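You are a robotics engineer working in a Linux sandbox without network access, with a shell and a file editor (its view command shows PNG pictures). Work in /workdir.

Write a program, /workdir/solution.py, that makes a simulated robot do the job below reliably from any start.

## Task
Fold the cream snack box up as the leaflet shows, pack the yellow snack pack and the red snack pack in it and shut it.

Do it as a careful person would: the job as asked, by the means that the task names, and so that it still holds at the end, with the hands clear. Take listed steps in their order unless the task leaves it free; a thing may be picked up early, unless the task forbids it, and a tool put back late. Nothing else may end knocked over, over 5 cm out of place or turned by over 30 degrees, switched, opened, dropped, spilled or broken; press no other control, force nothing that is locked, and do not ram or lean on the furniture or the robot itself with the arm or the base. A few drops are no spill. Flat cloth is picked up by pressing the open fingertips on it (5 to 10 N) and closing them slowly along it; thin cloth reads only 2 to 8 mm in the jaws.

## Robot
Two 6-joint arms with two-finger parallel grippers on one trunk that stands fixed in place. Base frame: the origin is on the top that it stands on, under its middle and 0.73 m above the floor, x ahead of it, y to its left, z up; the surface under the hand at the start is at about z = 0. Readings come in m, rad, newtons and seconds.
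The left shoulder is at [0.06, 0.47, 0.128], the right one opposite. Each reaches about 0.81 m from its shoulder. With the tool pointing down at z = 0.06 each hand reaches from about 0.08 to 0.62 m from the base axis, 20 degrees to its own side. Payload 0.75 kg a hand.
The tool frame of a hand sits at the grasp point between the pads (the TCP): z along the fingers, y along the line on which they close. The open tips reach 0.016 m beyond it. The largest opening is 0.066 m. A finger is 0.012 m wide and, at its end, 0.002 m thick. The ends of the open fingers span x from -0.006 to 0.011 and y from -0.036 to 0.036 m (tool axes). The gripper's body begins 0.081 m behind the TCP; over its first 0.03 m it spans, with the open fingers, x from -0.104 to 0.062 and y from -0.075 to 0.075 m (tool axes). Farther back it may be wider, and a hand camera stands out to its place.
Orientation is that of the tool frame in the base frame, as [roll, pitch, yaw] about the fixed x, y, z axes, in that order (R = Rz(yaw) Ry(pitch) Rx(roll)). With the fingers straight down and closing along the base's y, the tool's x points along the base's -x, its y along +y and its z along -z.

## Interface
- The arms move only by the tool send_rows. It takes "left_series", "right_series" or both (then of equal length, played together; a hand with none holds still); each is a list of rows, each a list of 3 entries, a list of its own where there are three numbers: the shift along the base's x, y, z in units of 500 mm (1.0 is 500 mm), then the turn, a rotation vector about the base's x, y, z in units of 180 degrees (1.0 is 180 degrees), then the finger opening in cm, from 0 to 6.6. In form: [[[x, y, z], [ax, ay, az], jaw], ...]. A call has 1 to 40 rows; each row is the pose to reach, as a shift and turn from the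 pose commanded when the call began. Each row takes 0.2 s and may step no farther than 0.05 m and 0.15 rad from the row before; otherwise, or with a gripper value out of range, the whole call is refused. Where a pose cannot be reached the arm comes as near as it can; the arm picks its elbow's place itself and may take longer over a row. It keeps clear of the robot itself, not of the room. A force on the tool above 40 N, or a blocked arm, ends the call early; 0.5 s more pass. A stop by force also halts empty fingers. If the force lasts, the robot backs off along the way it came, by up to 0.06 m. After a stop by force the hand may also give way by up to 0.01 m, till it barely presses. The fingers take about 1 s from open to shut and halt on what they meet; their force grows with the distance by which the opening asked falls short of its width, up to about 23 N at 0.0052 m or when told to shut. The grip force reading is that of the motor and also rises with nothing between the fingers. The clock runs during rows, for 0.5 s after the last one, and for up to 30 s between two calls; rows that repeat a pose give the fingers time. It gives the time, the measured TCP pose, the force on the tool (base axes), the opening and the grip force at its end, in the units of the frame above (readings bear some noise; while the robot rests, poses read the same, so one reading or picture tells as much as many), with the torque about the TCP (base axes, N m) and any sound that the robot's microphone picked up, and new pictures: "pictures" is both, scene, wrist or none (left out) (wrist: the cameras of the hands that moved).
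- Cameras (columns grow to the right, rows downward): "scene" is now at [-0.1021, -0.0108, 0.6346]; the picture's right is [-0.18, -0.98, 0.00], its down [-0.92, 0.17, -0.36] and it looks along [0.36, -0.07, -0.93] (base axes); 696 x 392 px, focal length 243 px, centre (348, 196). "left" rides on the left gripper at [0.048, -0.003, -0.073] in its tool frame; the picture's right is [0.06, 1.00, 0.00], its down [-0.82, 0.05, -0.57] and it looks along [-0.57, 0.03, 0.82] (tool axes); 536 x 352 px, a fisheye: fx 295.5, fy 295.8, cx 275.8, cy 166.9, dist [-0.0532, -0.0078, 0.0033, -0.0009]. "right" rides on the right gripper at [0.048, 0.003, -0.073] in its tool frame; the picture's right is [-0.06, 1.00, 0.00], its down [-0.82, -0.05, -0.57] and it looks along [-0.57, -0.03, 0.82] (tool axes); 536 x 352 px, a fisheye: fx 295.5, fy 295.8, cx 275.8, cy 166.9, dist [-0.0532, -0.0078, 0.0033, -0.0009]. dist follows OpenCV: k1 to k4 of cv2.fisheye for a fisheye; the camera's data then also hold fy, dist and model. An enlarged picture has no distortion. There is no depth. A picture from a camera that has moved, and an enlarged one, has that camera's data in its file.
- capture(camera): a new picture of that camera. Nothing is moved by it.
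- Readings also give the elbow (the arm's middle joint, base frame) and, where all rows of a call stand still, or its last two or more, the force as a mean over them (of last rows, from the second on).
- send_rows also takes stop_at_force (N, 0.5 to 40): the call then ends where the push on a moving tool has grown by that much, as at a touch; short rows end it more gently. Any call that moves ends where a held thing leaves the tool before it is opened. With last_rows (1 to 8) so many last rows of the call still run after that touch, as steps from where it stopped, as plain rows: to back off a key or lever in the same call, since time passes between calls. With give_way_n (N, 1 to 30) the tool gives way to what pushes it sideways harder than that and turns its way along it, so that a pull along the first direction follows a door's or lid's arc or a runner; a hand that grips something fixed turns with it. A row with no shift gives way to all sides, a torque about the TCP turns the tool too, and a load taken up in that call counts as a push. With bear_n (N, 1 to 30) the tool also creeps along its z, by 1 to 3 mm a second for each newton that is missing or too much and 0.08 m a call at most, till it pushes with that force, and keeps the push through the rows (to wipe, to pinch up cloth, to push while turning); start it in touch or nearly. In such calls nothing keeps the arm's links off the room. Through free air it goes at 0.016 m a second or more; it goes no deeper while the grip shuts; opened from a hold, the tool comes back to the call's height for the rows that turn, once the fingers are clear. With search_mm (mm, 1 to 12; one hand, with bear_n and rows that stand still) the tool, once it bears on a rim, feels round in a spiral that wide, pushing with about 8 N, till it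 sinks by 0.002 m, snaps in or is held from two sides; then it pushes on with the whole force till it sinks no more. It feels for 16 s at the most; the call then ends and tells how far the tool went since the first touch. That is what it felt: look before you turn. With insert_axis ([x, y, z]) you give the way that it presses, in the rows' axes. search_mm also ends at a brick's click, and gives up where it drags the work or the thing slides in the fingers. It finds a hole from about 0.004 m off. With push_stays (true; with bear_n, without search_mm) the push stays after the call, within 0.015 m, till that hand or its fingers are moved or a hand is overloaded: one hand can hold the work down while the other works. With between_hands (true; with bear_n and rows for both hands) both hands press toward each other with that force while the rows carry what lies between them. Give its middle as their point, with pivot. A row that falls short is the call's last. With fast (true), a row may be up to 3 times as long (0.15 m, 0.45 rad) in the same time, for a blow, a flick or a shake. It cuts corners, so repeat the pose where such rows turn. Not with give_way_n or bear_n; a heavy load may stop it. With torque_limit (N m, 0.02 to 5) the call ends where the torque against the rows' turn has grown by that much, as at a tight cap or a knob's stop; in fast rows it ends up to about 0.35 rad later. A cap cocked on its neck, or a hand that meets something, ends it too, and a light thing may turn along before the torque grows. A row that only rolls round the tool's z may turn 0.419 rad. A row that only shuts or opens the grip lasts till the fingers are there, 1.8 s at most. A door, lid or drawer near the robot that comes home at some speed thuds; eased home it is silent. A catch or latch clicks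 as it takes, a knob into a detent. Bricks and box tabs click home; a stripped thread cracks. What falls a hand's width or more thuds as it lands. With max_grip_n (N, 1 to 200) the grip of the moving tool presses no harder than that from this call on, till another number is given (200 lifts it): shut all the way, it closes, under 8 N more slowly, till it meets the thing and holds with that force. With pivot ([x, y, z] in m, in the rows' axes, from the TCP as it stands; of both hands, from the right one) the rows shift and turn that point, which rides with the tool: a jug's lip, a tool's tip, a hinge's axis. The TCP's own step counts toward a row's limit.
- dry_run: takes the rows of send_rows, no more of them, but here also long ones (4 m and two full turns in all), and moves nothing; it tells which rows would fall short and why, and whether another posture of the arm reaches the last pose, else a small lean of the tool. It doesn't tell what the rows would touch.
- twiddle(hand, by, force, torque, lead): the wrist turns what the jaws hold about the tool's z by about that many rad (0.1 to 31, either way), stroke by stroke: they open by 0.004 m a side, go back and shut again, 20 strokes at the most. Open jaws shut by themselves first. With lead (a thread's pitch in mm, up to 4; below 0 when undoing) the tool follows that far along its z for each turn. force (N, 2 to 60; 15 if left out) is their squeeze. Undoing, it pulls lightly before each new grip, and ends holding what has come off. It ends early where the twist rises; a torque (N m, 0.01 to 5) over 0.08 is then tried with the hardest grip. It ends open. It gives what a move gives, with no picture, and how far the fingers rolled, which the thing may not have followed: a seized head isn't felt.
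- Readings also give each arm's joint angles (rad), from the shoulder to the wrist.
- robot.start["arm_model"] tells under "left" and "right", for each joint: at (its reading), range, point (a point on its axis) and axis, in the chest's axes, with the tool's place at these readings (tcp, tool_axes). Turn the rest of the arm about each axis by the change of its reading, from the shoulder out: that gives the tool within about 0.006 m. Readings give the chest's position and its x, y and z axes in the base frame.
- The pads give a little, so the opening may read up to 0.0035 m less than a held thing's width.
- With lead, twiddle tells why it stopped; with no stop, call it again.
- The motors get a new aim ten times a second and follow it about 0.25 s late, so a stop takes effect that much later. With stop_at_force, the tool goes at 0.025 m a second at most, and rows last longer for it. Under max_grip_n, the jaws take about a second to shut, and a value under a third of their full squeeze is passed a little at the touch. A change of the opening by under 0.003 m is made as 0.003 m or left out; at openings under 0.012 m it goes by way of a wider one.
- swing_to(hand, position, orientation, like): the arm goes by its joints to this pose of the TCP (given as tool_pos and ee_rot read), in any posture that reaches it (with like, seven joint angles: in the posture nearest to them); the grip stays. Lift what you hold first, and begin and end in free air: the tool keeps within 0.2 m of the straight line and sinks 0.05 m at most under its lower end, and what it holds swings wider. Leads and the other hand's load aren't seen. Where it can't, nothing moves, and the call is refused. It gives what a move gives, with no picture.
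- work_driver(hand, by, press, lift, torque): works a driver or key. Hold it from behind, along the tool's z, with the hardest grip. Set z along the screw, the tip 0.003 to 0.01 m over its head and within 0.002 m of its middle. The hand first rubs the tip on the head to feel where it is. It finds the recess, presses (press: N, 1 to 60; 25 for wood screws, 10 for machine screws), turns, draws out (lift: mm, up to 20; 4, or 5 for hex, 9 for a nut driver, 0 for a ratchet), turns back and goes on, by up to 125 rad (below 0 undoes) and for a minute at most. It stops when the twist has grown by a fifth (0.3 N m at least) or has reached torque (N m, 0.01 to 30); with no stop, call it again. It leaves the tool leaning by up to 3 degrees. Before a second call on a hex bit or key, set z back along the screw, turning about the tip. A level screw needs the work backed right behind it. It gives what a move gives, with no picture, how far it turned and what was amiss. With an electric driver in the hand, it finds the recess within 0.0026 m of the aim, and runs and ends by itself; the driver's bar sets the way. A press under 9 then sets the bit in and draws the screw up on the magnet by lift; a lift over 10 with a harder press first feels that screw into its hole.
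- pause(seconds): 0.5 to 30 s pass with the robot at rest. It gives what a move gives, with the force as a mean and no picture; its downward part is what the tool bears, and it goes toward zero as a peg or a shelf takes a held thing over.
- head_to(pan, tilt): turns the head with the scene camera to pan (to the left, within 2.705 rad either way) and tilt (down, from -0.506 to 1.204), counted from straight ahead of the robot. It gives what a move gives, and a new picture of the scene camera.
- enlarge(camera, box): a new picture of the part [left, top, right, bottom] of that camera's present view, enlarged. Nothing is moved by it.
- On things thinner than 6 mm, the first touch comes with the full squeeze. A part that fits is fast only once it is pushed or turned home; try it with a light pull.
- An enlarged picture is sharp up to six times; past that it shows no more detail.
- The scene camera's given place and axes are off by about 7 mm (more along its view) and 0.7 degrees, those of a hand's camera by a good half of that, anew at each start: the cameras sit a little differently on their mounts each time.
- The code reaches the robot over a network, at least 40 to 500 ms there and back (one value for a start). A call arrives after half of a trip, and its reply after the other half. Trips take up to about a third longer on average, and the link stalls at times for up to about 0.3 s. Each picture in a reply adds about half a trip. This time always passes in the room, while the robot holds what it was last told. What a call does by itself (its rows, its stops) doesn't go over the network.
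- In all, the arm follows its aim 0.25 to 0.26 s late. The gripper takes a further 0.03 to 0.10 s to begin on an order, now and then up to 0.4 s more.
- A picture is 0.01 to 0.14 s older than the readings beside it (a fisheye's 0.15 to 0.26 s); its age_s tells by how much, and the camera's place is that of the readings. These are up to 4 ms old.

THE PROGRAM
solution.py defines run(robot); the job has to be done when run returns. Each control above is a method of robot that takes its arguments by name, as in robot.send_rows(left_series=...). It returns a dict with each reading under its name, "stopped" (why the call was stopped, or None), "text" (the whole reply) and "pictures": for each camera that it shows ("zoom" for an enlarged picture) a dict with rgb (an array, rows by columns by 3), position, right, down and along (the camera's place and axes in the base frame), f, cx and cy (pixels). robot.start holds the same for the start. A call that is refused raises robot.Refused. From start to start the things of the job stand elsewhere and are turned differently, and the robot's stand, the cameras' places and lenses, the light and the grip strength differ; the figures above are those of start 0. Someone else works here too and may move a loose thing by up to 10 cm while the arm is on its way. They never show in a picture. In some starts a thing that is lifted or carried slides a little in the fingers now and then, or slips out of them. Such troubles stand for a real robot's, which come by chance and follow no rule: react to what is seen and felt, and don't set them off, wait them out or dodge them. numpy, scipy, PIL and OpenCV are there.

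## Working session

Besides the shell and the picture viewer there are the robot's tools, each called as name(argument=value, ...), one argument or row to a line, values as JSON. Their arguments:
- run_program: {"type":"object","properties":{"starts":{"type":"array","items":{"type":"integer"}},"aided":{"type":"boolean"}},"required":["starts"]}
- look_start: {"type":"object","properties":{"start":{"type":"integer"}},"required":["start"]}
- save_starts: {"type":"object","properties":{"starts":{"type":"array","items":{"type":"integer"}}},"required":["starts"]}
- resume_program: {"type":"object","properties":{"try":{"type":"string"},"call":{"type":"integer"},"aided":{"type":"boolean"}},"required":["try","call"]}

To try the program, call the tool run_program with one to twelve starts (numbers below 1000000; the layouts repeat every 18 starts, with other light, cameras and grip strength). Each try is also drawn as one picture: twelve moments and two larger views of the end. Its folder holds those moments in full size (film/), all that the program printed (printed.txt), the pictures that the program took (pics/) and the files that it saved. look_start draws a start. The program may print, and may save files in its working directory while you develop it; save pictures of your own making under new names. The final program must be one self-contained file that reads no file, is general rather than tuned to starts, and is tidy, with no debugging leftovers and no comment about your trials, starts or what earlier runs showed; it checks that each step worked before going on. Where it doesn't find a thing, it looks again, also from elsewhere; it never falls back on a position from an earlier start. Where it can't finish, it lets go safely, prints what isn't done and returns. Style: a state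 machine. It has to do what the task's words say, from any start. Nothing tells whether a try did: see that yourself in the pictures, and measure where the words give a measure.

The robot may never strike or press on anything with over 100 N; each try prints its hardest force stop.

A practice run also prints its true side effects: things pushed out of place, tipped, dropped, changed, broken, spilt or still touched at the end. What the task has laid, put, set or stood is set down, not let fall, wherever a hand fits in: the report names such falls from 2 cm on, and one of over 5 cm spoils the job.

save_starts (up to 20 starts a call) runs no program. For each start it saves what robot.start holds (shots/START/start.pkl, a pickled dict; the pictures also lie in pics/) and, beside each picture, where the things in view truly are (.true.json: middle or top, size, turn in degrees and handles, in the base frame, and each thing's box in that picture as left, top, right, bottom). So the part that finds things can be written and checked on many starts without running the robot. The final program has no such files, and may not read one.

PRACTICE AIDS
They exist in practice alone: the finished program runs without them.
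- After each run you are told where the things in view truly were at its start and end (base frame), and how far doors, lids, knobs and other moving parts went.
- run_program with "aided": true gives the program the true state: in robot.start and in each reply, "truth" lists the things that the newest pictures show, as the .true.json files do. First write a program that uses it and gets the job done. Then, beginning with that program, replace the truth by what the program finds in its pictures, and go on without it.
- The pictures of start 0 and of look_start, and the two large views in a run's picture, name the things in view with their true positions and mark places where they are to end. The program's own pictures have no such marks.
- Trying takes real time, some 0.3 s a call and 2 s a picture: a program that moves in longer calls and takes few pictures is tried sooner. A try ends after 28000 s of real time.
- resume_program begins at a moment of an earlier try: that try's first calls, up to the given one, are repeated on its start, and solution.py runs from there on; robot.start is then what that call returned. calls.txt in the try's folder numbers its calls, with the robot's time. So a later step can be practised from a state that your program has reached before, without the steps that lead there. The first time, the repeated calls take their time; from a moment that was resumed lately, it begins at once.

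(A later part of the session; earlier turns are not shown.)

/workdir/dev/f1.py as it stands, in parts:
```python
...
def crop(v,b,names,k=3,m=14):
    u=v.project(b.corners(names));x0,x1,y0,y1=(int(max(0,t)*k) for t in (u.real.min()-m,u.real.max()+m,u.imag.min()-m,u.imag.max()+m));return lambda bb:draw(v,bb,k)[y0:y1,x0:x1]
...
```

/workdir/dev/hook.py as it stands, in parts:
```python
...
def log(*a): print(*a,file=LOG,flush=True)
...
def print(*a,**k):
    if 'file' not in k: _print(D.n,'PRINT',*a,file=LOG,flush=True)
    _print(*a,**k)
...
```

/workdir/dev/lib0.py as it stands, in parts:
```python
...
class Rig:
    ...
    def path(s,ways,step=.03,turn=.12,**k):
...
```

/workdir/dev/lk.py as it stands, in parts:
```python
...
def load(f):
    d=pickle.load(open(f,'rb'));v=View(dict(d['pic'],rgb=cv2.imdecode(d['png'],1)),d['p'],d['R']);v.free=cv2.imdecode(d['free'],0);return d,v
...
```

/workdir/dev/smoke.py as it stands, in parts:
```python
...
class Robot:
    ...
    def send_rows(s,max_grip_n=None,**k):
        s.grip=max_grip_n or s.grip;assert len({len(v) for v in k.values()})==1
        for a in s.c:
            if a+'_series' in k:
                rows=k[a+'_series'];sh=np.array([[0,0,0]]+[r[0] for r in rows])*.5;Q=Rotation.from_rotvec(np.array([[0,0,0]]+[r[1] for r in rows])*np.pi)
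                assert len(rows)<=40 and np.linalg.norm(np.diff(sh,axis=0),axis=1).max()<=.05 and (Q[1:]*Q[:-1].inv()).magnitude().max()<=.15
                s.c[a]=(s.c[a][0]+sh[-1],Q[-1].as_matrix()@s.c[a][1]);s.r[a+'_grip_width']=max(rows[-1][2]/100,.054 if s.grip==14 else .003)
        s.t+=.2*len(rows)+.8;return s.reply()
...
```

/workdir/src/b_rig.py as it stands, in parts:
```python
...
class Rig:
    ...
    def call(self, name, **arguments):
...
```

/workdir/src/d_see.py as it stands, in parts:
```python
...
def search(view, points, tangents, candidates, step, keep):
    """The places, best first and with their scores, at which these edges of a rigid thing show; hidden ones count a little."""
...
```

```bash
cd /workdir; cat > lq.sh <<'EOF'
#!/bin/bash
# lq.sh run from-pattern [width]: compact log from the first line that matches
sed -E 's/ +/ /g; s/\[ /[/g; s/ \]/]/g; s/ e-?[0-9]+,-?[0-9]+,-?[0-9.]+//; s/hand out of reach, approached as far as the arm can: row [0-9, ]*/OOR /; s/the force on the tool passed its limit at/F/; s/\(the readings.*//; s/; the commanded.*//' runs/$1/log.txt | grep -v "PRINT.*\(out of reach\|stopped in\)" | awk -v p="$2" '$0~p{f=1} f' | cut -c1-${3:-120}
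EOF
chmod +x lq.sh; ./lq.sh 080_start13 'Tip F' | head -48
```

```text
469 Carry for Tip F to 70,-149,112 89.4 r[1 0]
482 look I0(4) @73,-149,112 0.93 
482 Tip F 0.3 r[1 0] l[-2 2]
494 tipped r [-95.3 2.9 107.] e [0.8 5.4 -0.7] F [2.9 -5.5 -1.8] w2 F34
504 look RS89(92) F12 I0(5) @76,-147,111 0.89 
504 Raise F 0.5 l[-5 1] r[2 2]
511 hooked l [-4. -162.7 16.7] e [1.1 -0.9 -1.2] F [-4.8 5.7 -3.5] w51 F12 T0 I0
513 raise l [-3.6 -108.4 79.6] e [1.4 6.7 -1.6] F [0.9 1.5 1.6] w51 F53 T9 I8
515 raise l [-4.2 -49.1 94.2] e [0.9 -3.3 -0.7] F [-4.8 4.4 -1.8] w51 F90 T12 I9
523 look RS86(89) F49 @77,-148,111 0.91 
523 Carry for Roll F to 145,-99,156 1.2 r[1 0]
535 look @146,-101,156 0.87 
535 Roll F 0.2 l[-3 0] r[2 -2]
TEXT 550 heard: click, click
556 look LS91 RS90 LF90 RF90 F90 T80 I99 @145,-102,156 0.88 
556 Carry for Tip B to 145,-139,117 39.1 r[0 0]
568 look @146,-139,116 0.88 
568 Tip B 0.2 l[0 7] r[0 0]
583 tipped l [94.1 14.4 112.] e [0.1 4.1 -1.4] F [0.3 0.2 3.3] w2 B39
593 look B12 @149,-138,116 0.88 
593 Carry for Raise B to 159,-164,101 7.4 l[0 0]
610 look @157,-164,101 0.93 
610 Raise B 1.9 r[0 -4] l[-4 4]
617 hooked r [-33.6 304.1 39.7] e [0.4 -3.8 -0.5] F [-1.6 -1.7 0.9] w50 B11 L-2 P0
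620 raise r [-35.4 137.1 238.6] e [-1.4 -0.5 -0.7] F [1.4 -0.7 1.6] w50 B63 L11 P2
623 raise r [-34.6 -72.9 192.4] e [-0.6 0.7 0.5] F [-0.7 -1.4 -1.1] w50 B90 L46 P2
631 look B43 L22 @157,-158,103 0.89 
631 Carry for Twist LW to 85,-159,97 2.0 r[0 0]
645 look @87,-160,97 0.84 
645 Twist LW 0.3 r[8 -3] l[-1 3]
TEXT 651 right OOR (row 7: joint 1 at its end (1 is at the shoul
666 look @87,-160,97 0.83 
666 Twist LW 0.6 r[6 -3] l[-6 1]
TEXT 672 right OOR (row 5: joint 1 at its end (1 is at the shoul
688 look @86,-159,97 0.81 
688 Carry for Twist LW to 60,-199,82 1.1 r[0 0]
702 look @61,-200,82 0.84 
702 Twist LW 0.4 r[8 -3] l[-5 2]
TEXT 708 right OOR (row 5: joint 1 at its end (1 is at the shoul
723 look @61,-200,82 0.83 
723 Twist LW 0.9 r[8 -3] l[-3 1]
TEXT 729 right OOR (row 5: joint 1 at its end (1 is at the shoul
745 look @60,-199,82 0.84 
745 Twist LW 1.0 r[6 -4] l[-7 3]
TEXT 749 right OOR (row 14: joint 1 at its end (1 is at the sho
760 look B40? @60,-199,82 0.84 
760 Twist LW 1.1 r[6 -4] l[-7 3]
TEXT 766 right OOR (row 3: joint 1 at its end (1 is at the shoul
```

```bash
cd /workdir; python - <<'EOF'
import pickle
s=pickle.load(open('shots/0/start.pkl','rb'))
for a in 'left','right':
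    m=s['arm_model'][a];j=m['joints'] if isinstance(m,dict) and 'joints' in m else m
    print(a,[x['range'] for x in j] if isinstance(j,list) else m)
EOF
for s in 0 3 5 7 12 13; do echo == $s; grep -o "^[0-9]* .*\(out of reach.*\)" runs/080_start$s/calls.txt | head -0; grep "^TEXT.*out of reach" runs/080_start$s/log.txt | sed -E 's/TEXT //; s/hand out of reach, approached as far as the arm can: row [0-9, ]*//; s/\(row [0-9]+: //' | cut -c1-70 | awk '{n=$1;$1="";c[$0]=c[$0]" "n} END{for(k in c)print k":"c[k]}'; done; head -3 runs/080_start13/calls.txt | cut -c1-200
```

```text
left {'at': [1.09886, 0.69743, 0.0, 0.40073, 0.00157, 2.06682, 1.09135], 'range': [[-3.05433, 3.05433], [-1.81514, 1.22173], [0.0, 0.0], [0.03491, 3.10669], [-3.05433, 3.05433], [-1.8326, 2.19911], [-3.05433, 3.05433]], 'point': [[0.06, 0.47, -0.048], [0.06, 0.47, 0.0], [0.06, 0.47, 0.0], [0.1683, 0.2577, 0.1917], [0.2493, 0.0991, 0.2828], [0.2898, 0.0198, 0.3283], [0.2885, 0.0219, 0.2236]], 'axis': [[0.0, 0.0, -1.0], [0.8907, 0.4546, 0.0], [0.0, 0.0, 0.0], [0.8907, 0.4546, 0.0], [-0.4047, 0.793, -0.4553], [0.891, 0.4539, -0.0014], [0.0118, -0.02, 0.9997]], 'slides': [False, False, False, False, False, False, False], 'tcp': [0.2875, 0.0238, 0.1287], 'tool_axes': [[-0.9999, 0.0073, 0.0111], [0.0075, 0.9998, 0.0199], [-0.011, 0.02, -0.9997]]}
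right {'at': [0.65851, -0.05253, 0.0, 1.3919, -0.00175, 1.82282, 0.65555], 'range': [[-3.05433, 3.05433], [-1.81514, 1.22173], [0.0, 0.0], [0.03491, 3.10669], [-3.05433, 3.05433], [-1.8326, 2.19911], [-3.05433, 3.05433]], 'point': [[0.06, -0.47, -0.048], [0.06, -0.47, 0.0], [0.06, -0.47, 0.0], [0.0946, -0.4433, 0.3027], [0.2485, -0.3241, 0.3486], [0.3255, -0.2646, 0.3716], [0.3239, -0.266, 0.2668]], 'axis': [[0.0, 0.0, 1.0], [-0.6119, 0.7909, 0.0], [0.0, 0.0, 0.0], [-0.6119, 0.7909, 0.0], [0.7698, 0.5956, 0.2293], [-0.6116, 0.7911, -0.0016], [-0.0153, -0.0139, -0.9998]], 'slides': [False, False, False, False, False, False, False], 'tcp': [0.3225, -0.2673, 0.1718], 'tool_axes': [[-0.9999, -0.0016, 0.0145], [-0.0018, 0.9999, -0.0138], [-0.0145, -0.0139, -0.9998]]}
== 0
 right the arm is stretched; short by 0.006: 894 1011
== 3
 right joint 1 at its end (1 is at the sho: 507
 left the arm would meet the robot's body; s: 631 637 638 639 640 641 642 643 644 645 646 647
 right joint 1 at its end (1 is at the shoul: 488 524
== 5
 right joint 5 at its end (1 is at the sho: 1040
 left the arm would meet the robot's body; s: 931
 left the arm can't take that pose from this: 846
== 7
== 12
 left the arm is stretched; short by 0.01 m: 399
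 right the arm is stretched; short by 0.013: 761
 left the arm would meet the robot's body; s: 233
 right the arm is stretched; short by 0.007: 755
== 13
 left the arm would meet the robot's body;: 891 904
 right joint 1 at its end (1 is at the sho: 749
 left the arm would meet the robot's body; s: 905 906 907 908
 right joint 1 at its end (1 is at the shoul: 651 672 708 729 766 798
1 1.6 s send_rows
2 2.5 s swing_to
3 3.4 s swing_to
```

```bash
cd /workdir; ./lq.sh 080_start0 'survey' | head -22; echo ...; ./lq.sh 080_start0 'Raise B' | grep -v " raise \| hooked "| head -50
```

```text
11 survey @122,-227,-168 l460,-206e3 b243,172e2 r275,137e2 y212,207e2 edges []
101 look @122,-227,-168 0.97 
 cal l 10 off [0.2 0.1 0. -1. -1.5 -1.7] shift [-4.5 -1.9 0.6] cam [-0.8 2.3 -1.2] miss 0.6 1.0
 cal r 10 off [-1.6 -0.6 0. 4.7 0.8 2.5] shift [0.2 -5.7 0.2] cam [-0.2 -4.1 -3.7] miss 1.3 1.9
101 Raise LS 0.2 r[1 -3] l[-2 5]
108 hooked r [-118.6 35.5 6.5] e [2.6 1.2 0.9] F [13.8 -1.3 -7.2] w52 LS0 LF0 LB0
110 raise r [-70.2 35.1 36.6] e [11.4 0.8 -4.] F [1.1 0.2 1.] w50 LS0 LF0 LB0
112 raise r [-33.3 38.6 20.9] e [7.7 4.3 -5.6] F [0.7 -1.3 -0.8] w50 LS0 LF0 LB0
122 look @119,-227,-170 0.98 
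122 Raise LS 0.2 r[1 -3] l[1 6]
131 hooked r [-118.7 35.9 8.6] e [2.6 1.6 0.8] F [14.3 -0.3 -5.1] w52 LS0 LF0 LB0
133 raise r [-70.7 37.5 38.6] e [10.9 3.2 -4.4] F [1.3 1.5 0.7] w50 LS0 LF0 LB0
135 raise r [-33.3 39.1 24.5] e [7.7 4.8 -4.3] F [0.3 0.2 -1.2] w50 LS0 LF0 LB0
145 look @116,-229,-171 0.99 
145 Raise LS 0.2 r[1 0] l[1 6]
152 hooked r [-117.2 47.8 5.6] e [3.8 1.8 0.7] F [14.8 1.3 -3.7] w52 LS0 LF0 LB0
154 raise r [-72.3 46.9 37.5] e [9.2 0.9 -2.4] F [1.7 0.8 0.1] w50 LS0 LF0 LB0
156 raise r [-35.1 48.8 22.4] e [5.7 2.8 -3.4] F [-0. 0.7 -1.] w50 LS0 LF0 LB0
166 look @113,-229,-174 0.99 
166 Raise LS 0.3 r[1 0] l[1 6]
175 hooked r [-117.1 34.3 5.7] e [3.9 0.3 0.8] F [13.6 0.7 -3.] w52 LS0 LF0 LB0
177 raise r [-72.2 34.9 37.8] e [9.3 0.9 -2.1] F [2.4 2. 0.7] w50 LS0 LF0 LB0
...
583 Carry for Raise B to 194,-49,149 3.5 r[0 0]
600 look @197,-49,149 0.91 
600 Raise B 0.4 r[-5 -4] l[0 6]
621 look P2? @197,-49,149 0.90 
621 Carry for Raise B to 209,-89,124 1.0 r[0 0]
640 look P-0? @220,-77,125 0.90 
640 Raise B 1.7 r[0 -4] l[-2 5]
661 look B44 L22 P2 @221,-78,126 0.85 
661 Carry for Twist LW to 159,-64,146 1.7 r[0 0]
678 look @161,-65,146 0.87 
678 Twist LW 0.0 r[8 -2] l[1 3]
694 look B41(39) LW67 @160,-65,145 0.88 
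694 Carry for Twist RW to 244,-109,175 2.5 l[0 0]
705 look @246,-108,175 0.85 
705 Twist RW 0.1 r[-8 -3] l[0 3]
721 look L19 RW65 @246,-108,176 0.83 
721 Carry for Crimp RW to 130,-99,-117 11.9 r[0 0]
739 look @131,-100,-118 0.90 
739 Crimp RW 0.1 r[0 -10] l[3 1]
764 look B8(40) L36(22) P1(24) RW65(90) @139,-112,-99 0.74 x4
764 Carry for Crimp LW to 159,-124,-75 10.4 l[0 0]
777 look B8(36) L36(20) P1(24) RW65(87) @160,-123,-74 0.73 
777 Crimp LW 0.1 l[0 -10] r[0 0]
803 look B0(4) L29(25) P36? LW53 @162,-121,-73 0.82 
803 Carry for Crimp LW to 219,-124,-58 12.5 r[0 0]
820 look B0(4) P98? RW64(59) @216,-122,-59 0.80 
820 Carry for Crimp LW to 219,-89,-59 3.2 l[0 0]
836 look B5 RW60? @220,-89,-58 0.82 
836 Crimp LW 1.2 l[0 -10] r[0 0]
862 look B0 L13 P0(5) RW64? @220,-92,-56 0.83 x6 leaflet moved
862 Carry for Crimp LW to 294,-89,-41 1.8 r[0 0]
880 look L13(19) P0(16) RW62? @296,-89,-41 0.76 
880 Crimp LW 0.2 l[0 -10] r[0 0]
!! 885 stopped in row 4 (left hand): F 41 N 
TEXT 894 right OOR (row 7: the arm is stretched; short by 0.006 
909 look B4(-0) L16 P0(123) LW53(49) RW77? @296,-89,-41 0.72 
909 Twist LW 0.1 l[5 -4] r[0 0]
924 look B1 L14? LW69 RW67? @296,-90,-41 0.83 
924 Crimp LW 0.1 l[0 -10] r[0 0]
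927 PRINT While folding the wings in: the box has been moved
940 look L5(11) @294,-99,-41 0.84 
940 Crimp LW 0.8 l[0 -9] r[0 0]
943 PRINT While folding the wings in: the box has been moved
956 look L5(10) @291,-109,-42 0.84 
956 Crimp LW 1.5 l[0 -9] r[0 0]
!! 961 stopped in row 4 (left hand): F 40 N 
975 look LW72(67) @289,-114,-43 0.82 
975 Carry for Crimp LW to 284,-64,-49 2.9 r[0 0]
994 look L7(11) LW69 RW65? @289,-60,-47 0.84 
994 Crimp LW 0.9 l[0 -9] r[0 0]
```

```bash
cd /workdir; for s in 3 5 7 12; do echo == $s; ./lq.sh 080_start$s 'Twist' 100 | grep -v " raise \| hooked "| awk '/^[0-9]+ look/{printf " => %s\n", substr($0, index($0,"look")+5); next} {printf "%s |", $0}' | sed -E 's/ [lr]\[-?[0-9]+ -?[0-9]+\]//g; s/\(row [0-9]+: //; s/stopped in row [0-9]+ //g' | cut -c1-190 | head -$([ $s = 5 ] && echo 14 || echo 11); done
```

```text
== 3
469 Carry for Twist LW to 95,-159,96 3.7 | => RW-0? @94,-160,96 0.77 
482 Twist LW 0.1 |TEXT 488 right OOR joint 1 at its end (1 is at the shoul | => @94,-161,96 0.78 
503 Twist LW 0.3 |TEXT 507 right OOR joint 1 at its end (1 is at the sho | => B42? @94,-161,96 0.80 
518 Twist LW 0.7 |TEXT 524 right OOR joint 1 at its end (1 is at the shoul | => @94,-161,96 0.79 
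539 Carry for Twist LW to 169,-64,156 1.0 | => @169,-65,156 0.83 
555 Twist LW 0.0 | => B40 LW66 @169,-65,155 0.83 
570 Twist RW 0.3 | => B38(36) RW66? @169,-65,156 0.79 
588 Carry for Crimp RW to 60,-164,96 2.0 | => LW66(70) RW68? @61,-163,95 0.80 
600 Crimp RW 0.3 |!! 614 (left hand): the held thing left the tool |!! 616 (left hand): the held thing left the tool |!! 621 (right hand): F 46 N  |TEXT 631 left OOR the arm would meet the r
== 5
548 Twist RW 0.1 | => RW64 @183,72,41 0.85 
564 Carry for Twist LW to 180,90,-57 5.8 | => @180,90,-57 0.90 
578 Twist LW 0.1 | => LW67 @181,90,-57 0.91 
594 Crimp LW 0.1 |!! 607 (left hand): the held thing left the tool |!! 609 (left hand): the held thing left the tool | => RS89 B41 L7(10) LW94 @157,184,-63 0.92 x6
624 Carry for Crimp RW to 169,100,-93 12.0 | => @171,100,-92 0.86 
636 Crimp RW 0.1 | => B4 L9 P4? RW58 @168,102,-94 0.89 
660 Carry for Crimp RW to 145,150,-124 12.1 | => @146,150,-124 0.84 
672 Crimp RW 0.4 |!! 677 (right hand): F 46 N  | => B4(-1) P1(119) RW58(52) @145,151,-125 0.84 
691 Carry for Crimp RW to 105,140,-29 341.3 | => B0 L5(7) P1(123) RW51 @102,130,-30 0.88 
709 Twist RW 0.1 | => P1(124) RW54 @101,131,-30 0.92 
725 Carry for Crimp RW to 219,75,0 9.0 | => @220,72,0 0.81 
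742 Carry for Crimp RW to 209,40,0 3.5 | => @208,40,0 0.84 
755 Crimp RW 1.2 |759 PRINT While folding the wings in: the box has been moved | => LW97? @203,35,-1 0.87 
773 Crimp RW 1.9 |777 PRINT While folding the wings in: the box has been moved | => L6(10) @197,27,-4 0.85 
== 7
544 Twist LW 0.7 | => LW68 @219,-99,117 0.87 
560 Carry for Twist RW to 219,-49,-167 12.0 | => @222,-49,-167 0.91 
577 Twist RW 0.1 | => L20 RW66 @224,-49,-166 0.92 
592 Carry for Crimp LW to 159,25,-91 12.0 | => @161,25,-91 0.89 
608 Crimp LW 0.1 |!! 622 (left hand): the held thing left the tool |!! 624 (left hand): the held thing left the tool | => L22 LW93 @155,31,-97 0.91 
637 Carry for Crimp RW to 145,-89,-118 12.7 | => @144,-89,-117 0.90 
651 Crimp RW 0.1 |!! 664 (right hand): the held thing left the tool | => LB87(85) B54(42) L6(21) P-1(64) LW93(103) RW72(76) @131,-104,-120 0.83 
678 Crimp RW 0.7 | => LB85 B9 L20(23) P2(38) RW75 @131,-104,-120 0.88 
702 Carry for Crimp RW to 105,-149,-120 3.0 | => L18(22) P1(40) @103,-149,-119 0.89 
718 Crimp RW 0.2 | => B12(8) L18(23) P-0(102) RW102 @101,-147,-119 0.86 
746 Pack yellow 0.5 |751 seen [0.6 -0.8 0.] -0.1 l [-381.4 -77.3 64.7] e [-0.2 -0. -0.3] F [0.1 -1.8 0.] w66  |758 over l [-35.4 11.7 85.] e [0.6 -0.3 0.] F [5.2 3.6 1.6] w53  | => T80? I99?
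== 12
682 Carry for Twist RW to 194,-34,178 10.5 | => @194,-34,178 0.85 
697 Twist RW 0.0 | => RW67? @194,-34,178 0.84 
714 Carry for Crimp RW to 294,90,109 2.9 | => @295,91,109 0.83 
727 Crimp RW 0.1 |!! 742 (left hand): the held thing left the tool |!! 746 (right hand): F 40 N  |TEXT 755 right OOR the arm is stretched; short by 0.007  |TEXT 761 right OOR (row 1: the arm
772 Crimp RW 0.7 |!! 786 (left hand): the held thing left the tool |!! 788 (left hand): the held thing left the tool | => B54(32) L5(-0) LW0 RW71 @303,120,92 0.79 x6
804 Carry for Crimp RW to 304,85,32 10.3 | => B33(31) L-2 @304,85,32 0.86 
819 Twist LW 0.1 | => LW65 @305,85,32 0.85 
835 Crimp RW 1.3 |!! 849 (left hand): the held thing left the tool | => B37(32) P1(16) LW70? RW102(89) @305,86,32 0.73 
864 Carry for Crimp LW to 294,115,-48 11.9 | => P1(15) LW65(68) @295,115,-47 0.79 
878 Crimp LW 0.1 | => B2(-0) P1(18) LW56 @295,113,-48 0.76 
902 Carry for Crimp LW to 244,75,-33 5.5 | => P1(17) RW102(98) @243,75,-33 0.78 
```

```bash
cd /workdir; ls runs/080_start5 | head -5; ls runs/080_start5/pics | wc -l; ls runs/080_start5/pics | grep png | awk -F_ '$1>=590 && $1<=662' | tr '\n' ' '; sed -n 636,660p runs/080_start5/calls.txt | tr '\n' ';'; cat dev/lk.py | head -30
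```

```text
calls.txt
film
film.png
log.txt
look0104.pkl
626
590_scene.png 591_zoom.png 593_scene.png 604_scene.png 605_zoom.png 608_scene.png 617_scene.png 620_scene.png 621_zoom.png 624_scene.png 643_scene.png 648_scene.png 649_zoom.png 650_zoom.png 651_zoom.png 653_scene.png 662_scene.png 636 1528.5 s enlarge;637 1534.5 s send_rows;638 1537.9 s send_rows;639 1538.1 s capture;640 1541.2 s send_rows;641 1542.6 s send_rows;642 1545.1 s send_rows;643 1546.7 s send_rows;644 1548.0 s send_rows;645 1549.2 s send_rows;646 1550.5 s send_rows;647 1551.8 s send_rows;648 1552.8 s send_rows;649 1553.9 s send_rows;650 1555.0 s send_rows;651 1556.0 s send_rows;652 1560.7 s pause;653 1561.5 s send_rows;654 1565.2 s send_rows;655 1567.3 s send_rows;656 1567.5 s capture;657 1572.3 s send_rows;658 1576.4 s send_rows;659 1576.5 s capture;660 1576.8 s enlarge;import pickle,glob,sys,time
exec(''.join(open(f).read() for f in sorted(glob.glob('src/[a-e]_*.py'))))
np.set_printoptions(precision=1,suppress=True,linewidth=200)
SHORT={'left side':'LS','right side':'RS','left front ear':'LF','right front ear':'RF','left back ear':'LB','right back ear':'RB','front wall':'F','wall top':'T','inner wall':'I','back wall':'B','lid':'L','lid flap':'P','left lid wing':'LW','right lid wing':'RW'}
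def load(f):
    d=pickle.load(open(f,'rb'));v=View(dict(d['pic'],rgb=cv2.imdecode(d['png'],1)),d['p'],d['R']);v.free=cv2.imdecode(d['free'],0);return d,v
def draw(v,box,k=1):
    o=Outline(v,box);im=cv2.resize(v.rgb[...,::-1],None,fx=k,fy=k,interpolation=cv2.INTER_CUBIC);c=o.clarity(v)
    im=(im*(.6+.4*cv2.resize(v.free,im.shape[1::-1]))[...,None]).astype(np.uint8)
    for u,w,cc in zip(o.at,o.weight,c):
        if w>0: cv2.circle(im,(int((u.real+.5)*k*16-8),int((u.imag+.5)*k*16-8)),14,(0,200,0) if cc>.3 else (0,0,255),-1,cv2.LINE_AA,4)
    return im
def sheet(ims,cols,out='pics/a.png',h=None):
    H=h or max(i.shape[0] for i in ims);ims=[cv2.resize(i,(i.shape[1]*H//i.shape[0],H),interpolation=cv2.INTER_AREA) for i in ims]
    rows=[np.hstack(ims[i:i+cols]) for i in range(0,len(ims),cols)];W=max(r.shape[1] for r in rows)
    cv2.imwrite(out,np.vstack([np.pad(r,((0,0),(0,W-r.shape[1]),(0,0))) for r in rows]))
if __name__=='__main__':
    ims=[]
    for f in sys.argv[2:]:
        d,v=load(f);ims.append(draw(v,Box.of(d['est'])));print(f[-8:-4],v.rgb.shape,'%.1fs'%d['t'],end=' ')
    sheet(ims,int(sys.argv[1]))
```

```bash
cd /workdir; cat > dev/pp.py <<'EOF'
# pp.py run cols crop(l,t,r,b) scale call... : sheet of the pictures taken at these calls (a-b = range)
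import sys,glob,cv2,numpy as np,os,re
R='runs/'+sys.argv[1];cols=int(sys.argv[2]);crop=eval(sys.argv[3]);k=float(sys.argv[4])
calls=[int(l.split()[0]) for l in open(R+'/calls.txt') if re.search('capture|enlarge|head_to',l)]
pics=sorted((f for f in glob.glob(R+'/pics/*.png') if not os.path.basename(f).startswith('000')),key=lambda f:int(os.path.basename(f).split('_')[0]))
want=[]
for a in sys.argv[5:]:
    lo,hi=(a.split('-')*2)[:2] if '-' in a else (a,a);want+=[(c,p) for c,p in zip(calls,pics) if int(lo)<=c<=int(hi) and ('-' not in a or 'scene' in p)]
print(len(calls),len(pics),[(c,os.path.basename(p)) for c,p in want]);ims=[]
for c,p in want:
    im=cv2.imread(p)
    if 'scene' in p and crop: im=im[crop[1]:crop[3],crop[0]:crop[2]]
    H=int((crop[3]-crop[1] if crop else 392)*k);im=cv2.resize(im,(im.shape[1]*H//im.shape[0],H),interpolation=cv2.INTER_CUBIC if H>im.shape[0] else cv2.INTER_AREA)
    cv2.putText(im,str(c),(4,16),0,.6,(0,0,255),2);ims.append(im)
rows=[np.hstack(ims[i:i+cols]) for i in range(0,len(ims),cols)];W=max(r.shape[1] for r in rows)
cv2.imwrite('pics/a.png',np.vstack([np.pad(r,((0,0),(0,W-r.shape[1]),(0,0))) for r in rows]))
EOF
python dev/pp.py 080_start5 4 "(170,40,470,330)" 1.2 635-660
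```

```text
310 310 [(635, '662_scene.png'), (639, '666_scene.png'), (656, '683_scene.png'), (659, '686_scene.png')]
```

View /workdir/pics/a.png

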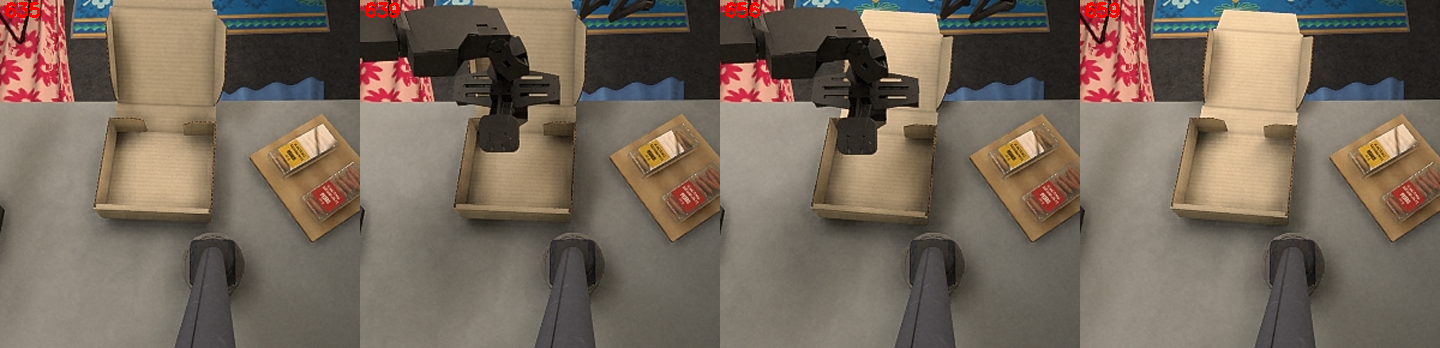

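```bash
cd /workdir; for s in 0 3 5 7 12 13; do echo "== $s: " $(./lq.sh 080_start$s 'survey' 100 | awk '/ Ear /{exit} {print}' | grep -E "hooked|look|!!|TEXT" | sed -E 's/.*hooked . \[[^]]*\] e \[([^]]*)\] F \[([^ ]*) [^ ]* ([^]]*)\].*/{F\2,\3}/; s/^[0-9]+ look//; s/@.*//; s/stopped in row [0-9]+//; s/ [LR][FB]-?[0-9]+(\([-0-9]+\))?\??//g' | cut -c1-60| tr '\n' ' '); done; for s in 0 3 5 7 12 13; do echo "== $s: " $(./lq.sh 080_start$s ' Ear ' 100 | awk '/Twist/{exit} {print}' | grep -vE "hooked| raise |tipped|Carry" | sed -E 's/^[0-9]+ look/>/; s/^[0-9]+ //; s/@.*//; s/stopped in row [0-9]+//; s/ [0-9.]+ [lr]\[.*//; s/TEXT [0-9]+ heard://' | cut -c1-60| grep -v '^> *$' | tr '\n' ' '); done; ./lq.sh 080_start3 '^600' 200 | head -9; sed -n 612,632p runs/080_start3/calls.txt | tr '\n' ';'
```

```text
== 0:  {F13.8,-7.2} {F14.3,-5.1} {F14.8,-3.7} {F13.6,-3.} {F14.9,-1.9} !! 198 (left hand): the arm was blocked (hand on something {F16.2,-3.9} {F16.,-2.4} {F-13.7,-5.2} {F-14.5,-6.8} !! 303 (left hand): F 40 N {F13.3,-6.9} LS87 {F-12.,-4.6} RS86
== 3:  {F12.7,-3.4} LS5 {F7.3,-5.9} LS88 {F-16.,-2.5} RS3 {F-15.4,-4.1} RS87
== 5:  {F-14.9,-4.7} {F-16.4,-5.2} {F-14.9,-5.6} {F-13.7,-2.3} {F-13.6,-4.5} RS2 {F-14.8,-7.7} RS86 {F12.7,-9.4} LS4 {F8.1,-5.9} LS89
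== 7:  {F13.9,-4.8} LS3 {F15.4,-5.1} LS87 {F-14.4,-4.1} {F-13.5,-4.5} RS85
== 12:  {F16.,-3.5} LS7 {F9.6,-3.} LS94 {F-12.6,-3.4} {F-12.2,-4.5} TEXT 233 left OOR (row 2: the arm would meet the robot's bod {F-13.,-3.1} RS3 {F-13.2,-2.} RS88
== 13:  {F13.2,-5.2} {F13.8,-5.5} LS4 {F15.4,-8.4} LS86 {F-14.3,-2.8} RS4 {F-10.2,-3.1} RS90
== 0:  Ear LB > LS79(83) LB87 Ear RB > RS77(80) RB88 Ear LF > LS76(79) LF87 > LS79 Ear RF > RS75(78) RF89 Raise right side again > RS86 RF89(93) LW-2? Raise left side again > LS88 RF89(93) LW0(-2) Tip F > RF88(93) F11 Raise F > RF89(93) F49 Roll F !! 543 (left hand): the held thing left the tool click, click > LS89 RS89 LF90 F90 T80 I100 Tip B > B12 Raise B > P2? > P-0? Raise B > B44 L22 P2
== 3:  Ear LB > LS78 LB84 Ear RB > RS76 RB85 Ear RF > RS77(73) RF100 Ear LF > RS77(73) LF86 Raise left side again > LS89 RS77(73) Raise right side again > RS87 Tip F > F13 Raise F > F49 I1(7) Roll F click, click > RS91 LF90 RF90 F90 T80 I99 Tip B > B12 Raise B > LB86 B43 L22 RW-2?
== 5:  Ear LB > LS83(85) LB86 Ear RB > RS74 RB84 Ear RB > RS69 RB94 Ear RF > RS76 RF97 Ear LF > LS78 LF84 Raise left side again > LS90 Raise right side again > RS86 Tip F > F13(15) Raise F > LS87 F50 Roll F click, click > LS90 RS91 LF90 RF90 F90 T80 I99 Tip B > B12 Raise B > B43 L22
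== 7:  Ear LB > LS76 LB85 Ear RB > RS75 RB85 Ear RF > RS69(72) RF93 Ear LF > LS72 LF92(95) Raise left side again > LS88 Raise right side again > RS86 LF91(95) Tip F > LS86 F13(15) Raise F > F49 Roll F !! 382 (left hand): the held thing left the tool click, click > LS89 RS89 LF90 RF90 F90 T80 I99 Tip B > B11(9) Raise B > L-2(0) Raise B > B9 RW2? > L-0? RW0 Tip B > T82 I98 B12(9) L-3(-0) Raise B > B44 L22
== 12:  Ear RB > LF-16 RB42 > LF-24 Ear RB > RS81(84) RB94(89) Ear LB !! 354 (right hand): F 42 N > LB-38(39) > LS89(92) RS81(85) LB40 LW0(-4) Ear LB PRINT While folding the ears in: the fingertips met nothing TEXT 399 left OOR (row 2: the arm is stretched; short by 0.0 > LS92 LW0(-5) Ear LB > LS89(92) LB92(94) LW0(-6) Ear RF > RS76(83) RF87 LW0(-6) > LS92 RS76(83) LW0(-6) Ear LF > LS82 RS76(83) LF84 LW-6? Raise right side again > RS88 LW0(-6) Raise left side again > LS92 LW-6? Tip F > LS89 F12(14) > LW0(-5) Raise F > LS88 F49 T2 LW0(-5) Roll F !! 584 (left hand): the held thing left the tool click, click > LS90 LF90 RF90 F90 T80 I99 LW0(-4) Tip B PRINT While raising the back wall: the fingertips met nothin Tip B > B12 Raise B > B40 L23
== 13:  Ear RB > LF-5 RB42 Ear RB > LF-8 RB45 Ear RB > RS80 RB88 Ear LB > LS75 LB87 Ear LF > LF97 Ear RF > RS89(81) RF84 Raise left side again > LS87 RS89(81) Raise right side again > RS91 > I0(4) Tip F > RS89(92) F12 I0(5) Raise F > RS86(89) F49 Roll F click, click > LS91 RS90 LF90 RF90 F90 T80 I99 Tip B > B12 Raise B > B43 L22
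600 look LW66(70) RW68? @61,-163,95 0.80 
600 Crimp RW 0.3 l[0 -10] r[0 0]
!! 614 stopped in row 2 (left hand): the held thing left the tool
!! 616 stopped in row 2 (left hand): the held thing left the tool
!! 621 stopped in row 13 (right hand): F 46 N 
TEXT 631 left OOR (row 4: the arm would meet the robot's body; s
TEXT 637 left OOR (row 1: the arm would meet the robot's body; s
TEXT 638 left OOR (row 1: the arm would meet the robot's body; s
TEXT 639 left OOR (row 1: the arm would meet the robot's body; s
612 1536.5 s send_rows;613 1537.7 s send_rows;614 1539.7 s send_rows;615 1540.8 s send_rows;616 1542.9 s send_rows;617 1544.0 s send_rows;618 1545.7 s send_rows;619 1550.6 s pause;620 1551.6 s send_rows;621 1554.8 s send_rows;622 1555.8 s send_rows;623 1557.3 s send_rows;624 1558.3 s send_rows;625 1559.4 s send_rows;626 1560.6 s send_rows;627 1561.6 s send_rows;628 1562.6 s send_rows;629 1563.8 s send_rows;630 1565.9 s send_rows;631 1567.6 s send_rows;632 1568.6 s send_rows;
```

```bash
cd /workdir; ./lq.sh 080_start13 'Ear RB' 110 | head -9;  ./lq.sh 080_start12 'Ear RB' 110 | head -6; for s in 0 7; do ./lq.sh 080_start$s 'Raise B' 110 | grep -A2 -E "^[0-9]+ Raise B" | grep -v '^--' | cut -d' ' -f2- | paste - - - | head -4; done; for s in 3 5 12; do ./lq.sh 080_start$s 'Raise B' 110 | grep -A2 -E "^[0-9]+ Raise B" | grep -v '^--' | cut -d' ' -f2- | paste - - - | head -1; done; ./lq.sh 080_start0 '^189' 110 | head -6;  ./lq.sh 080_start0 '^29[0-9]' 110 | head -3; sed -n '190,198p;297,303p' runs/080_start0/calls.txt | tr '\n' ';'
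```

```text
274 Ear RB 0.5 r[-1 5] l[-1 6]
291 look LF-5 RB42 @156,-206,164 0.98 
291 Carry for Ear RB to 80,-189,-174 2.7 r[0 -3]
307 look @81,-190,-174 0.96 
307 Ear RB 0.2 r[-1 5] l[-1 3]
325 look LF-8 RB45 @92,-174,178 0.96 
325 Carry for Ear LB to 80,-139,-166 9.0 r[1 0]
339 look @80,-140,-166 0.93 
339 Ear RB 0.2 r[-1 0] l[5 2]
302 Ear RB 0.4 r[-1 5] l[3 5]
319 look LF-16 RB42 @180,-186,172 0.97 
319 Carry for Ear RB to 95,-139,127 1.3 r[-1 0]
331 look LF-24 @94,-138,126 0.93 
331 Ear RB 0.2 r[-1 -3] l[-2 5]
347 look RS81(84) RB94(89) @94,-137,127 0.95 
Raise B 0.4 r[-5 -4] l[0 6]	hooked r [42.1 297.4 59.] e [7.2 -10.9 13.6] F [1.7 -1.2 -0.3] w50 B11 L-1 P-0	raise r [40.8 130.3 251.9] e [5.9 -11.6 10.7] F [2.1 -0.5 1.4] w50 B11 L-1
Raise B 1.7 r[0 -4] l[-2 5]	hooked r [-25.5 298.7 60.4] e [8.5 -8.1 14.4] F [-0.6 -1. -0.6] w50 B16 L1 P-0	raise r [-25.3 131.7 250.5] e [8.7 -7.7 11.8] F [1.7 -1.5 1.4] w50 B66 L11 P2
Raise B 0.1 r[0 -4] l[-2 5]	hooked r [2.5 296.9 52.2] e [8.5 -10.9 12.4] F [-2.7 -1.3 -0.2] w50 B10 L-2 P0	raise r [0. 128. 250.9] e [6. -9.7 11.6] F [1.5 -1.9 2.] w50 B10 L-2
Raise B 0.5 r[-5 -4] l[-2 5]	hooked r [-38.8 298.5 46.4] e [6.3 -11.4 11.2] F [-0.7 -0.2 -0.3] w50 L-3 P0	raise r [-38.6 132.5 252.4] e [6.5 -8.7 11.] F [1.9 -1. 1.6] w50 B9 L-3
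Raise B 0.1 r[0 -4] l[-3 5]	hooked r [-25.2 298.1 49.9] e [8.8 -10.1 12.1] F [-1.4 -1.5 -1.5] w50 L-2 P-0	raise r [-25.4 131.2 249.1] e [8.6 -7. 10.] F [2. -1.4 1.8] w50 B67 L10 P1
Raise B 0.3 r[0 -4] l[-3 5]	hooked r [-46.6 304.1 42.3] e [-0.6 -3.3 -0.] F [-2.4 -2.3 -0.1] w50 L-1 P-0	raise r [-46.8 140. 237.8] e [-0.8 -0.4 -0.5] F [1.2 -0.9 2.] w50 B62 L11 P1
Raise B 0.4 l[3 -4] r[1 5]	hooked l [5.2 305.7 49.1] e [-0.5 -1.6 1.] F [1.8 -0.8 0.5] w50 B13 L-1 P0	raise l [5.2 140.7 240.3] e [-0.5 0.6 -0.1] F [-1.1 -2.1 0.6] w50 B63 L12 P2
Raise B 0.1 r[0 -4] l[-3 5]	hooked r [-28.7 302.3 57.2] e [5.3 -4.9 13.4] F [-1.5 -8. -1.8] w51 L0 P0	raise r [-29.6 128.7 252.] e [4.4 -11.3 13.5] F [-0. -0.9 1.] w51 B66 L11 P2
189 look @108,-231,-176 0.99 
189 Raise LS 0.4 l[1 5] r[-6 0]
197 hooked l [-118.2 -35.6 8.5] e [3.2 -0.7 0.8] F [14.9 -6.2 -1.9] w53 LS0 LF0 LB0
!! 198 stopped in row 7 (left hand): the arm was blocked (hand on something outside)
214 look @108,-230,-176 0.99 
214 Raise LS 0.5 r[2 -5] l[3 5]
293 look RF0(-3) @144,-198,160 0.99 
293 Raise RS 0.2 r[-1 -3] l[-2 5]
302 hooked r [118.8 35.7 6.5] e [-2.2 1.4 0.7] F [-14.5 -0.7 -6.8] w52 RS0 RF0 RB0
190 436.2 s send_rows;191 440.9 s send_rows;192 444.9 s send_rows;193 445.0 s capture;194 447.5 s send_rows;195 449.3 s send_rows;196 450.8 s send_rows;197 450.9 s capture;198 453.0 s send_rows;297 708.5 s send_rows;298 708.6 s capture;299 711.4 s send_rows;300 713.2 s send_rows;301 714.4 s send_rows;302 714.5 s capture;303 715.9 s send_rows;
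```

```bash
cd /workdir; for s in 0 3 5 7 12 13; do ./lq.sh 080_start$s ' Ear ' 100 | grep -A1 -E "^[0-9]+ Ear" | grep -v '^--' | paste - - | sed -E 's/^[0-9]+ Ear ([LR][FB]) [0-9.]+ (.\[[^]]*\]).*\t[0-9]+ look(.*)@.*/\1 \2\3/' | awk '{n=$1; r="?"; for(i=4;i<=NF;i++) if(index($i,n)==1) r=$i; printf "%s%s %s>%s; ", n,$2,$3,substr(r,3)}'; echo; done; python - <<'EOF'
import pickle
s=pickle.load(open('/workdir/shots/0/start.pkl','rb'));print([k for k in s if not k.startswith(('left','right'))])
EOF
./lq.sh 080_start5 'Pack' 130 | grep -v "seen\|over " | head -50 | cut -d' ' -f1-14;
```

```text
LBr[1 3]>87; RBr[-1 3]>88; LFr[1 -3]>87; RFl[-1 0]>89; 
LBr[1 0]>84; RBr[-1 0]>85; RFl[-1 3]>100; LFr[3 -3]>86; 
LBl[1 3]>86; RBl[-1 0]>84; RBl[-1 0]>94; RFr[-1 3]>97; LFr[1 0]>84; 
LBr[1 0]>85; RBr[-1 0]>85; RFl[-1 0]>93; LFr[1 -3]>92(95); 
RBr[-1 5]>42; RBr[-1 -3]>94(89); 347Ear LB>; 380Ear LB>; LBr[1 -3]>92(94); RFl[-1 0]>87; LFr[1 0]>84; 
RBr[-1 5]>42; RBr[-1 5]>45; RBr[-1 0]>88; LBr[3 3]>87; LFl[3 3]>97; RFr[-2 -5]>84; 
['stopped', 'text', 'clock', 'chest position', 'chest axes', 'head pan, tilt', 'pictures', 'arm_model']
833 Carry for Pack yellow to 159,75,41 3.7 l[0 0]
TEXT 846 left OOR (row 1: the arm can't take that pose from this
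855 look B5(0) L9(13) P61? RW54(51) @166,76,42 0.82 
861 Pack yellow 0.0 r[0 0]
881 look RB92? B0? L13? @166,76,42 0.81 
887 Pack red 0.1 r[0 3]
912 look @166,76,42 0.80 
919 Shut L 0.7 l[3 0] r[0 7] r[3 0]
TEXT 931 left OOR (row 1: the arm would meet the robot's body; s
946 look B3? L9 P63 @162,68,41 0.85 
946 Carry for Shut L to 205,65,-3 1.7 l[0 0]
962 look T87(80) I92(99) B5(0) L8(13) @203,64,-3 0.82 
962 Shut L 0.5 l[-3 0] r[0 7] r[0 0]
!! 971 stopped in row 4 (left hand): F 40 N 
984 look T86(80) I93(99) B1? L7(11) @202,79,-3 0.86 
984 Shut L 1.7 l[-3 0] r[0 7] r[0 0]
!! 993 stopped in row 4 (left hand): F 66 N 
1006 look RS89 T88(80) I91(99) B4(1) L6(11) @209,85,-5 0.86 
1006 Carry for Shut L to 145,150,-40 3.3 l[0 0]
1018 look T88(80) I91(99) B5(0) L6(12) P63(59) @145,150,-41 0.86 
1018 Shut L 0.8 l[3 0] r[0 7] r[-7 0]
!! 1029 stopped in row 4 (left hand): F 43 N 
TEXT 1040 right OOR (row 10: joint 5 at its end (1 is at
1045 look T88(80) I91(99) L8(4) @160,160,-43 0.91 
1045 Carry for Shut L to 134,160,-127 2.9 l[0 0]
1058 look T88(80) I91(99) P61? @136,161,-126 0.86 
1058 Shut L 0.0 r[-3 0] l[0 7] l[0 0]
1072 lowered r [0.7 28.7 112.2] e [0.7 0.8 -1.9] F [-3.9 -2.7 -1.3]
1076 look LB90(85) T95(80) I84(99) B90 L46 P63 @125,182,-125 0.83 
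1080 astride l [-8.5 -77.3 119.7] e [-0.1 0.9 2.6] F [-1.1 -1.6 -2.1]
1082 look LB94(85) RB94(92) T94(80) I85(99) L60 P68 RW28(53) @125,182,-125 0.34 
1085 tuck l [-8. -79. 99.7] e [0.5 -0.4 1.5] F [-1.4 0.6 -1.8]
1088 tuck l [-9.1 -70.8 90.1] e [-0.4 0.6 -0.1] F [-0. 2.5 -3.1]
1091 tuck l [-8.7 -75.9 62.9] e [-0.2 0.1 -0.4] F [-1.2 0.5 -2.2]
1093 tuck l [-7. -91.9 66.2] e [1. -0.1 0.1] F [1.4 -1.1 -1.9]
1095 tuck l [-7. -93.9 50.8] e [1. -0.6 0.1] F [-2.1 -2. -3.8]
1102 look LB90(84) T94(80) I85(99) L88(91) P92(74) LW94(53) RW-18(53) @113,191,-125 0.81 
1108 look RB89? T80? I99? B88? P88? LW94(89) RW89? @113,191,-125 0.62 x8
1108 PressShut L 0.0 l[0 0]
1119 look T94(80) I85(99) B90 P90(88) LW94(89) RW-20(89) @112,190,-125 0.63 x8
1125 look T80? I99? B88? P88? LW94(89) RW89? @113,191,-125 0.64 x8
1125 PRINT The box is folded, packed and shut.
END done LS90 RS89 LF90 RF90 LB90 RB93 F89 T94 I85 B90 L90 P90
took 2748s, 1125 calls, clock 2425 {'send_rows': 1799, 'swing_to': 6, 'head_to': 6, 'enlarge': 83,
```

```bash
cd /workdir; cat > solution.py <<'EOF'
def run(robot):
    z=[0,0,0]
    def go(l,r,**k):
        t=go.t;a=robot.send_rows(left_series=l,right_series=r,**k);go.t=a['clock'];print('%.2f'%(go.t-t),a['left_grip_width'],a['right_grip_width'],a['left_gripper_force'],a['right_gripper_force'],a['stopped'])
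    go.t=0
    go([[z,z,6.59]],[[z,z,0]])
    go([[z,z,0]],[[z,z,0]],max_grip_n=14)
    go([[z,z,0]],[[z,z,6.2]],max_grip_n=200)
    go([[[1e-9,0,0],[0,1e-9,0],0]],[[[1e-9,0,0],z,0]])
    go([[[0,0,.02],z,0]],[[z,z,0]])
    go([[z,z,.6]],[[z,z,0]])
    go([[z,z,.6]],[[z,z,0]])
EOF
```

```text
(no output)
```

run_program(
  starts=[13],
  aided=true,
)

```text
start 13: the program ran to its end; ended at 11 s after 7 calls; force stops 0; side effects: none; picture: runs/081_start13/film.png
truly, at the start (base frame, m): cream snack box middle [0.095, -0.253, 0.002], turned -168.0 degrees; yellow snack pack middle [0.159, 0.133, 0.02], turned 54.0 degrees; cream snack box inside top [0.095, -0.255, 0.003], turned -168.0 degrees; red snack pack middle [0.211, 0.211, 0.02], turned 58.0 degrees; cream snack box left lid wing middle [0.247, -0.449, 0.002], turned to 0.0 degrees (shut 90.0, open 0.0); box leaflet middle [0.381, -0.262, 0.133], turned -90.0 degrees; cream snack box left back ear middle [0.234, -0.338, 0.002], turned to 0.0 degrees (shut 90.0, open 0.0); cream snack box lid flap middle [0.16, -0.568, 0.002], turned to 0.0 degrees (shut 90.0, open 0.0); cream snack box lid middle [0.139, -0.468, 0.002], turned to 0.0 degrees (shut 90.0, open 0.0); cream snack box back wall middle [0.117, -0.363, 0.002], turned to -0.0 degrees (shut 90.0, open 0.0); cream snack box left side middle [0.212, -0.229, 0.002], turned to 0.0 degrees (shut 90.0, open 0.0)
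truly, at the end (base frame, m): cream snack box middle [0.095, -0.253, 0.002], turned -168.0 degrees; yellow snack pack middle [0.159, 0.133, 0.02], turned 54.0 degrees; cream snack box inside top [0.095, -0.255, 0.003], turned -168.0 degrees; red snack pack middle [0.211, 0.211, 0.02], turned 58.0 degrees; cream snack box left lid wing middle [0.247, -0.449, 0.002], turned to 0.0 degrees (shut 90.0, open 0.0); box leaflet middle [0.381, -0.262, 0.133], turned -90.0 degrees; cream snack box left back ear middle [0.234, -0.338, 0.002], turned to 0.0 degrees (shut 90.0, open 0.0); cream snack box lid flap middle [0.16, -0.568, 0.002], turned to 0.0 degrees (shut 90.0, open 0.0); cream snack box lid middle [0.139, -0.468, 0.002], turned to 0.0 degrees (shut 90.0, open 0.0); cream snack box back wall middle [0.117, -0.363, 0.002], turned to -0.0 degrees (shut 90.0, open 0.0); cream snack box left side middle [0.212, -0.229, 0.002], turned to 0.0 degrees (shut 90.0, open 0.0)
truly, parts that move: cream snack box left lid wing turns from 90 (shut) to 0 (open) degrees: 0 at the start, 0 to 0 on the way, 0 at the end; cream snack box left back ear turns from 90 (shut) to 0 (open) degrees: 0 at the start, 0 to 0 on the way, 0 at the end; cream snack box lid flap turns from 90 (shut) to 0 (open) degrees: 0 at the start, 0 to 0 on the way, 0 at the end; cream snack box lid turns from 90 (shut) to 0 (open) degrees: 0 at the start, 0 to 0 on the way, 0 at the end; cream snack box back wall turns from 90 (shut) to 0 (open) degrees: -0 at the start, -0 to -0 on the way, -0 at the end; cream snack box left side turns from 90 (shut) to 0 (open) degrees: 0 at the start, 0 to 0 on the way, 0 at the end
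1.40 0.0661 0.0 0.1 22.7 None
3.80 0.0 0.0 0.7 22.6 None
1.70 0.0 0.0623 0.6 0.0 None
1.70 0.0 0.0 0.8 23.1 None
0.80 0.0 0.0 0.9 23.6 None
1.10 0.0059 0.0 0.0 23.3 None
0.80 0.0059 0.0 0.0 23.2 None
```

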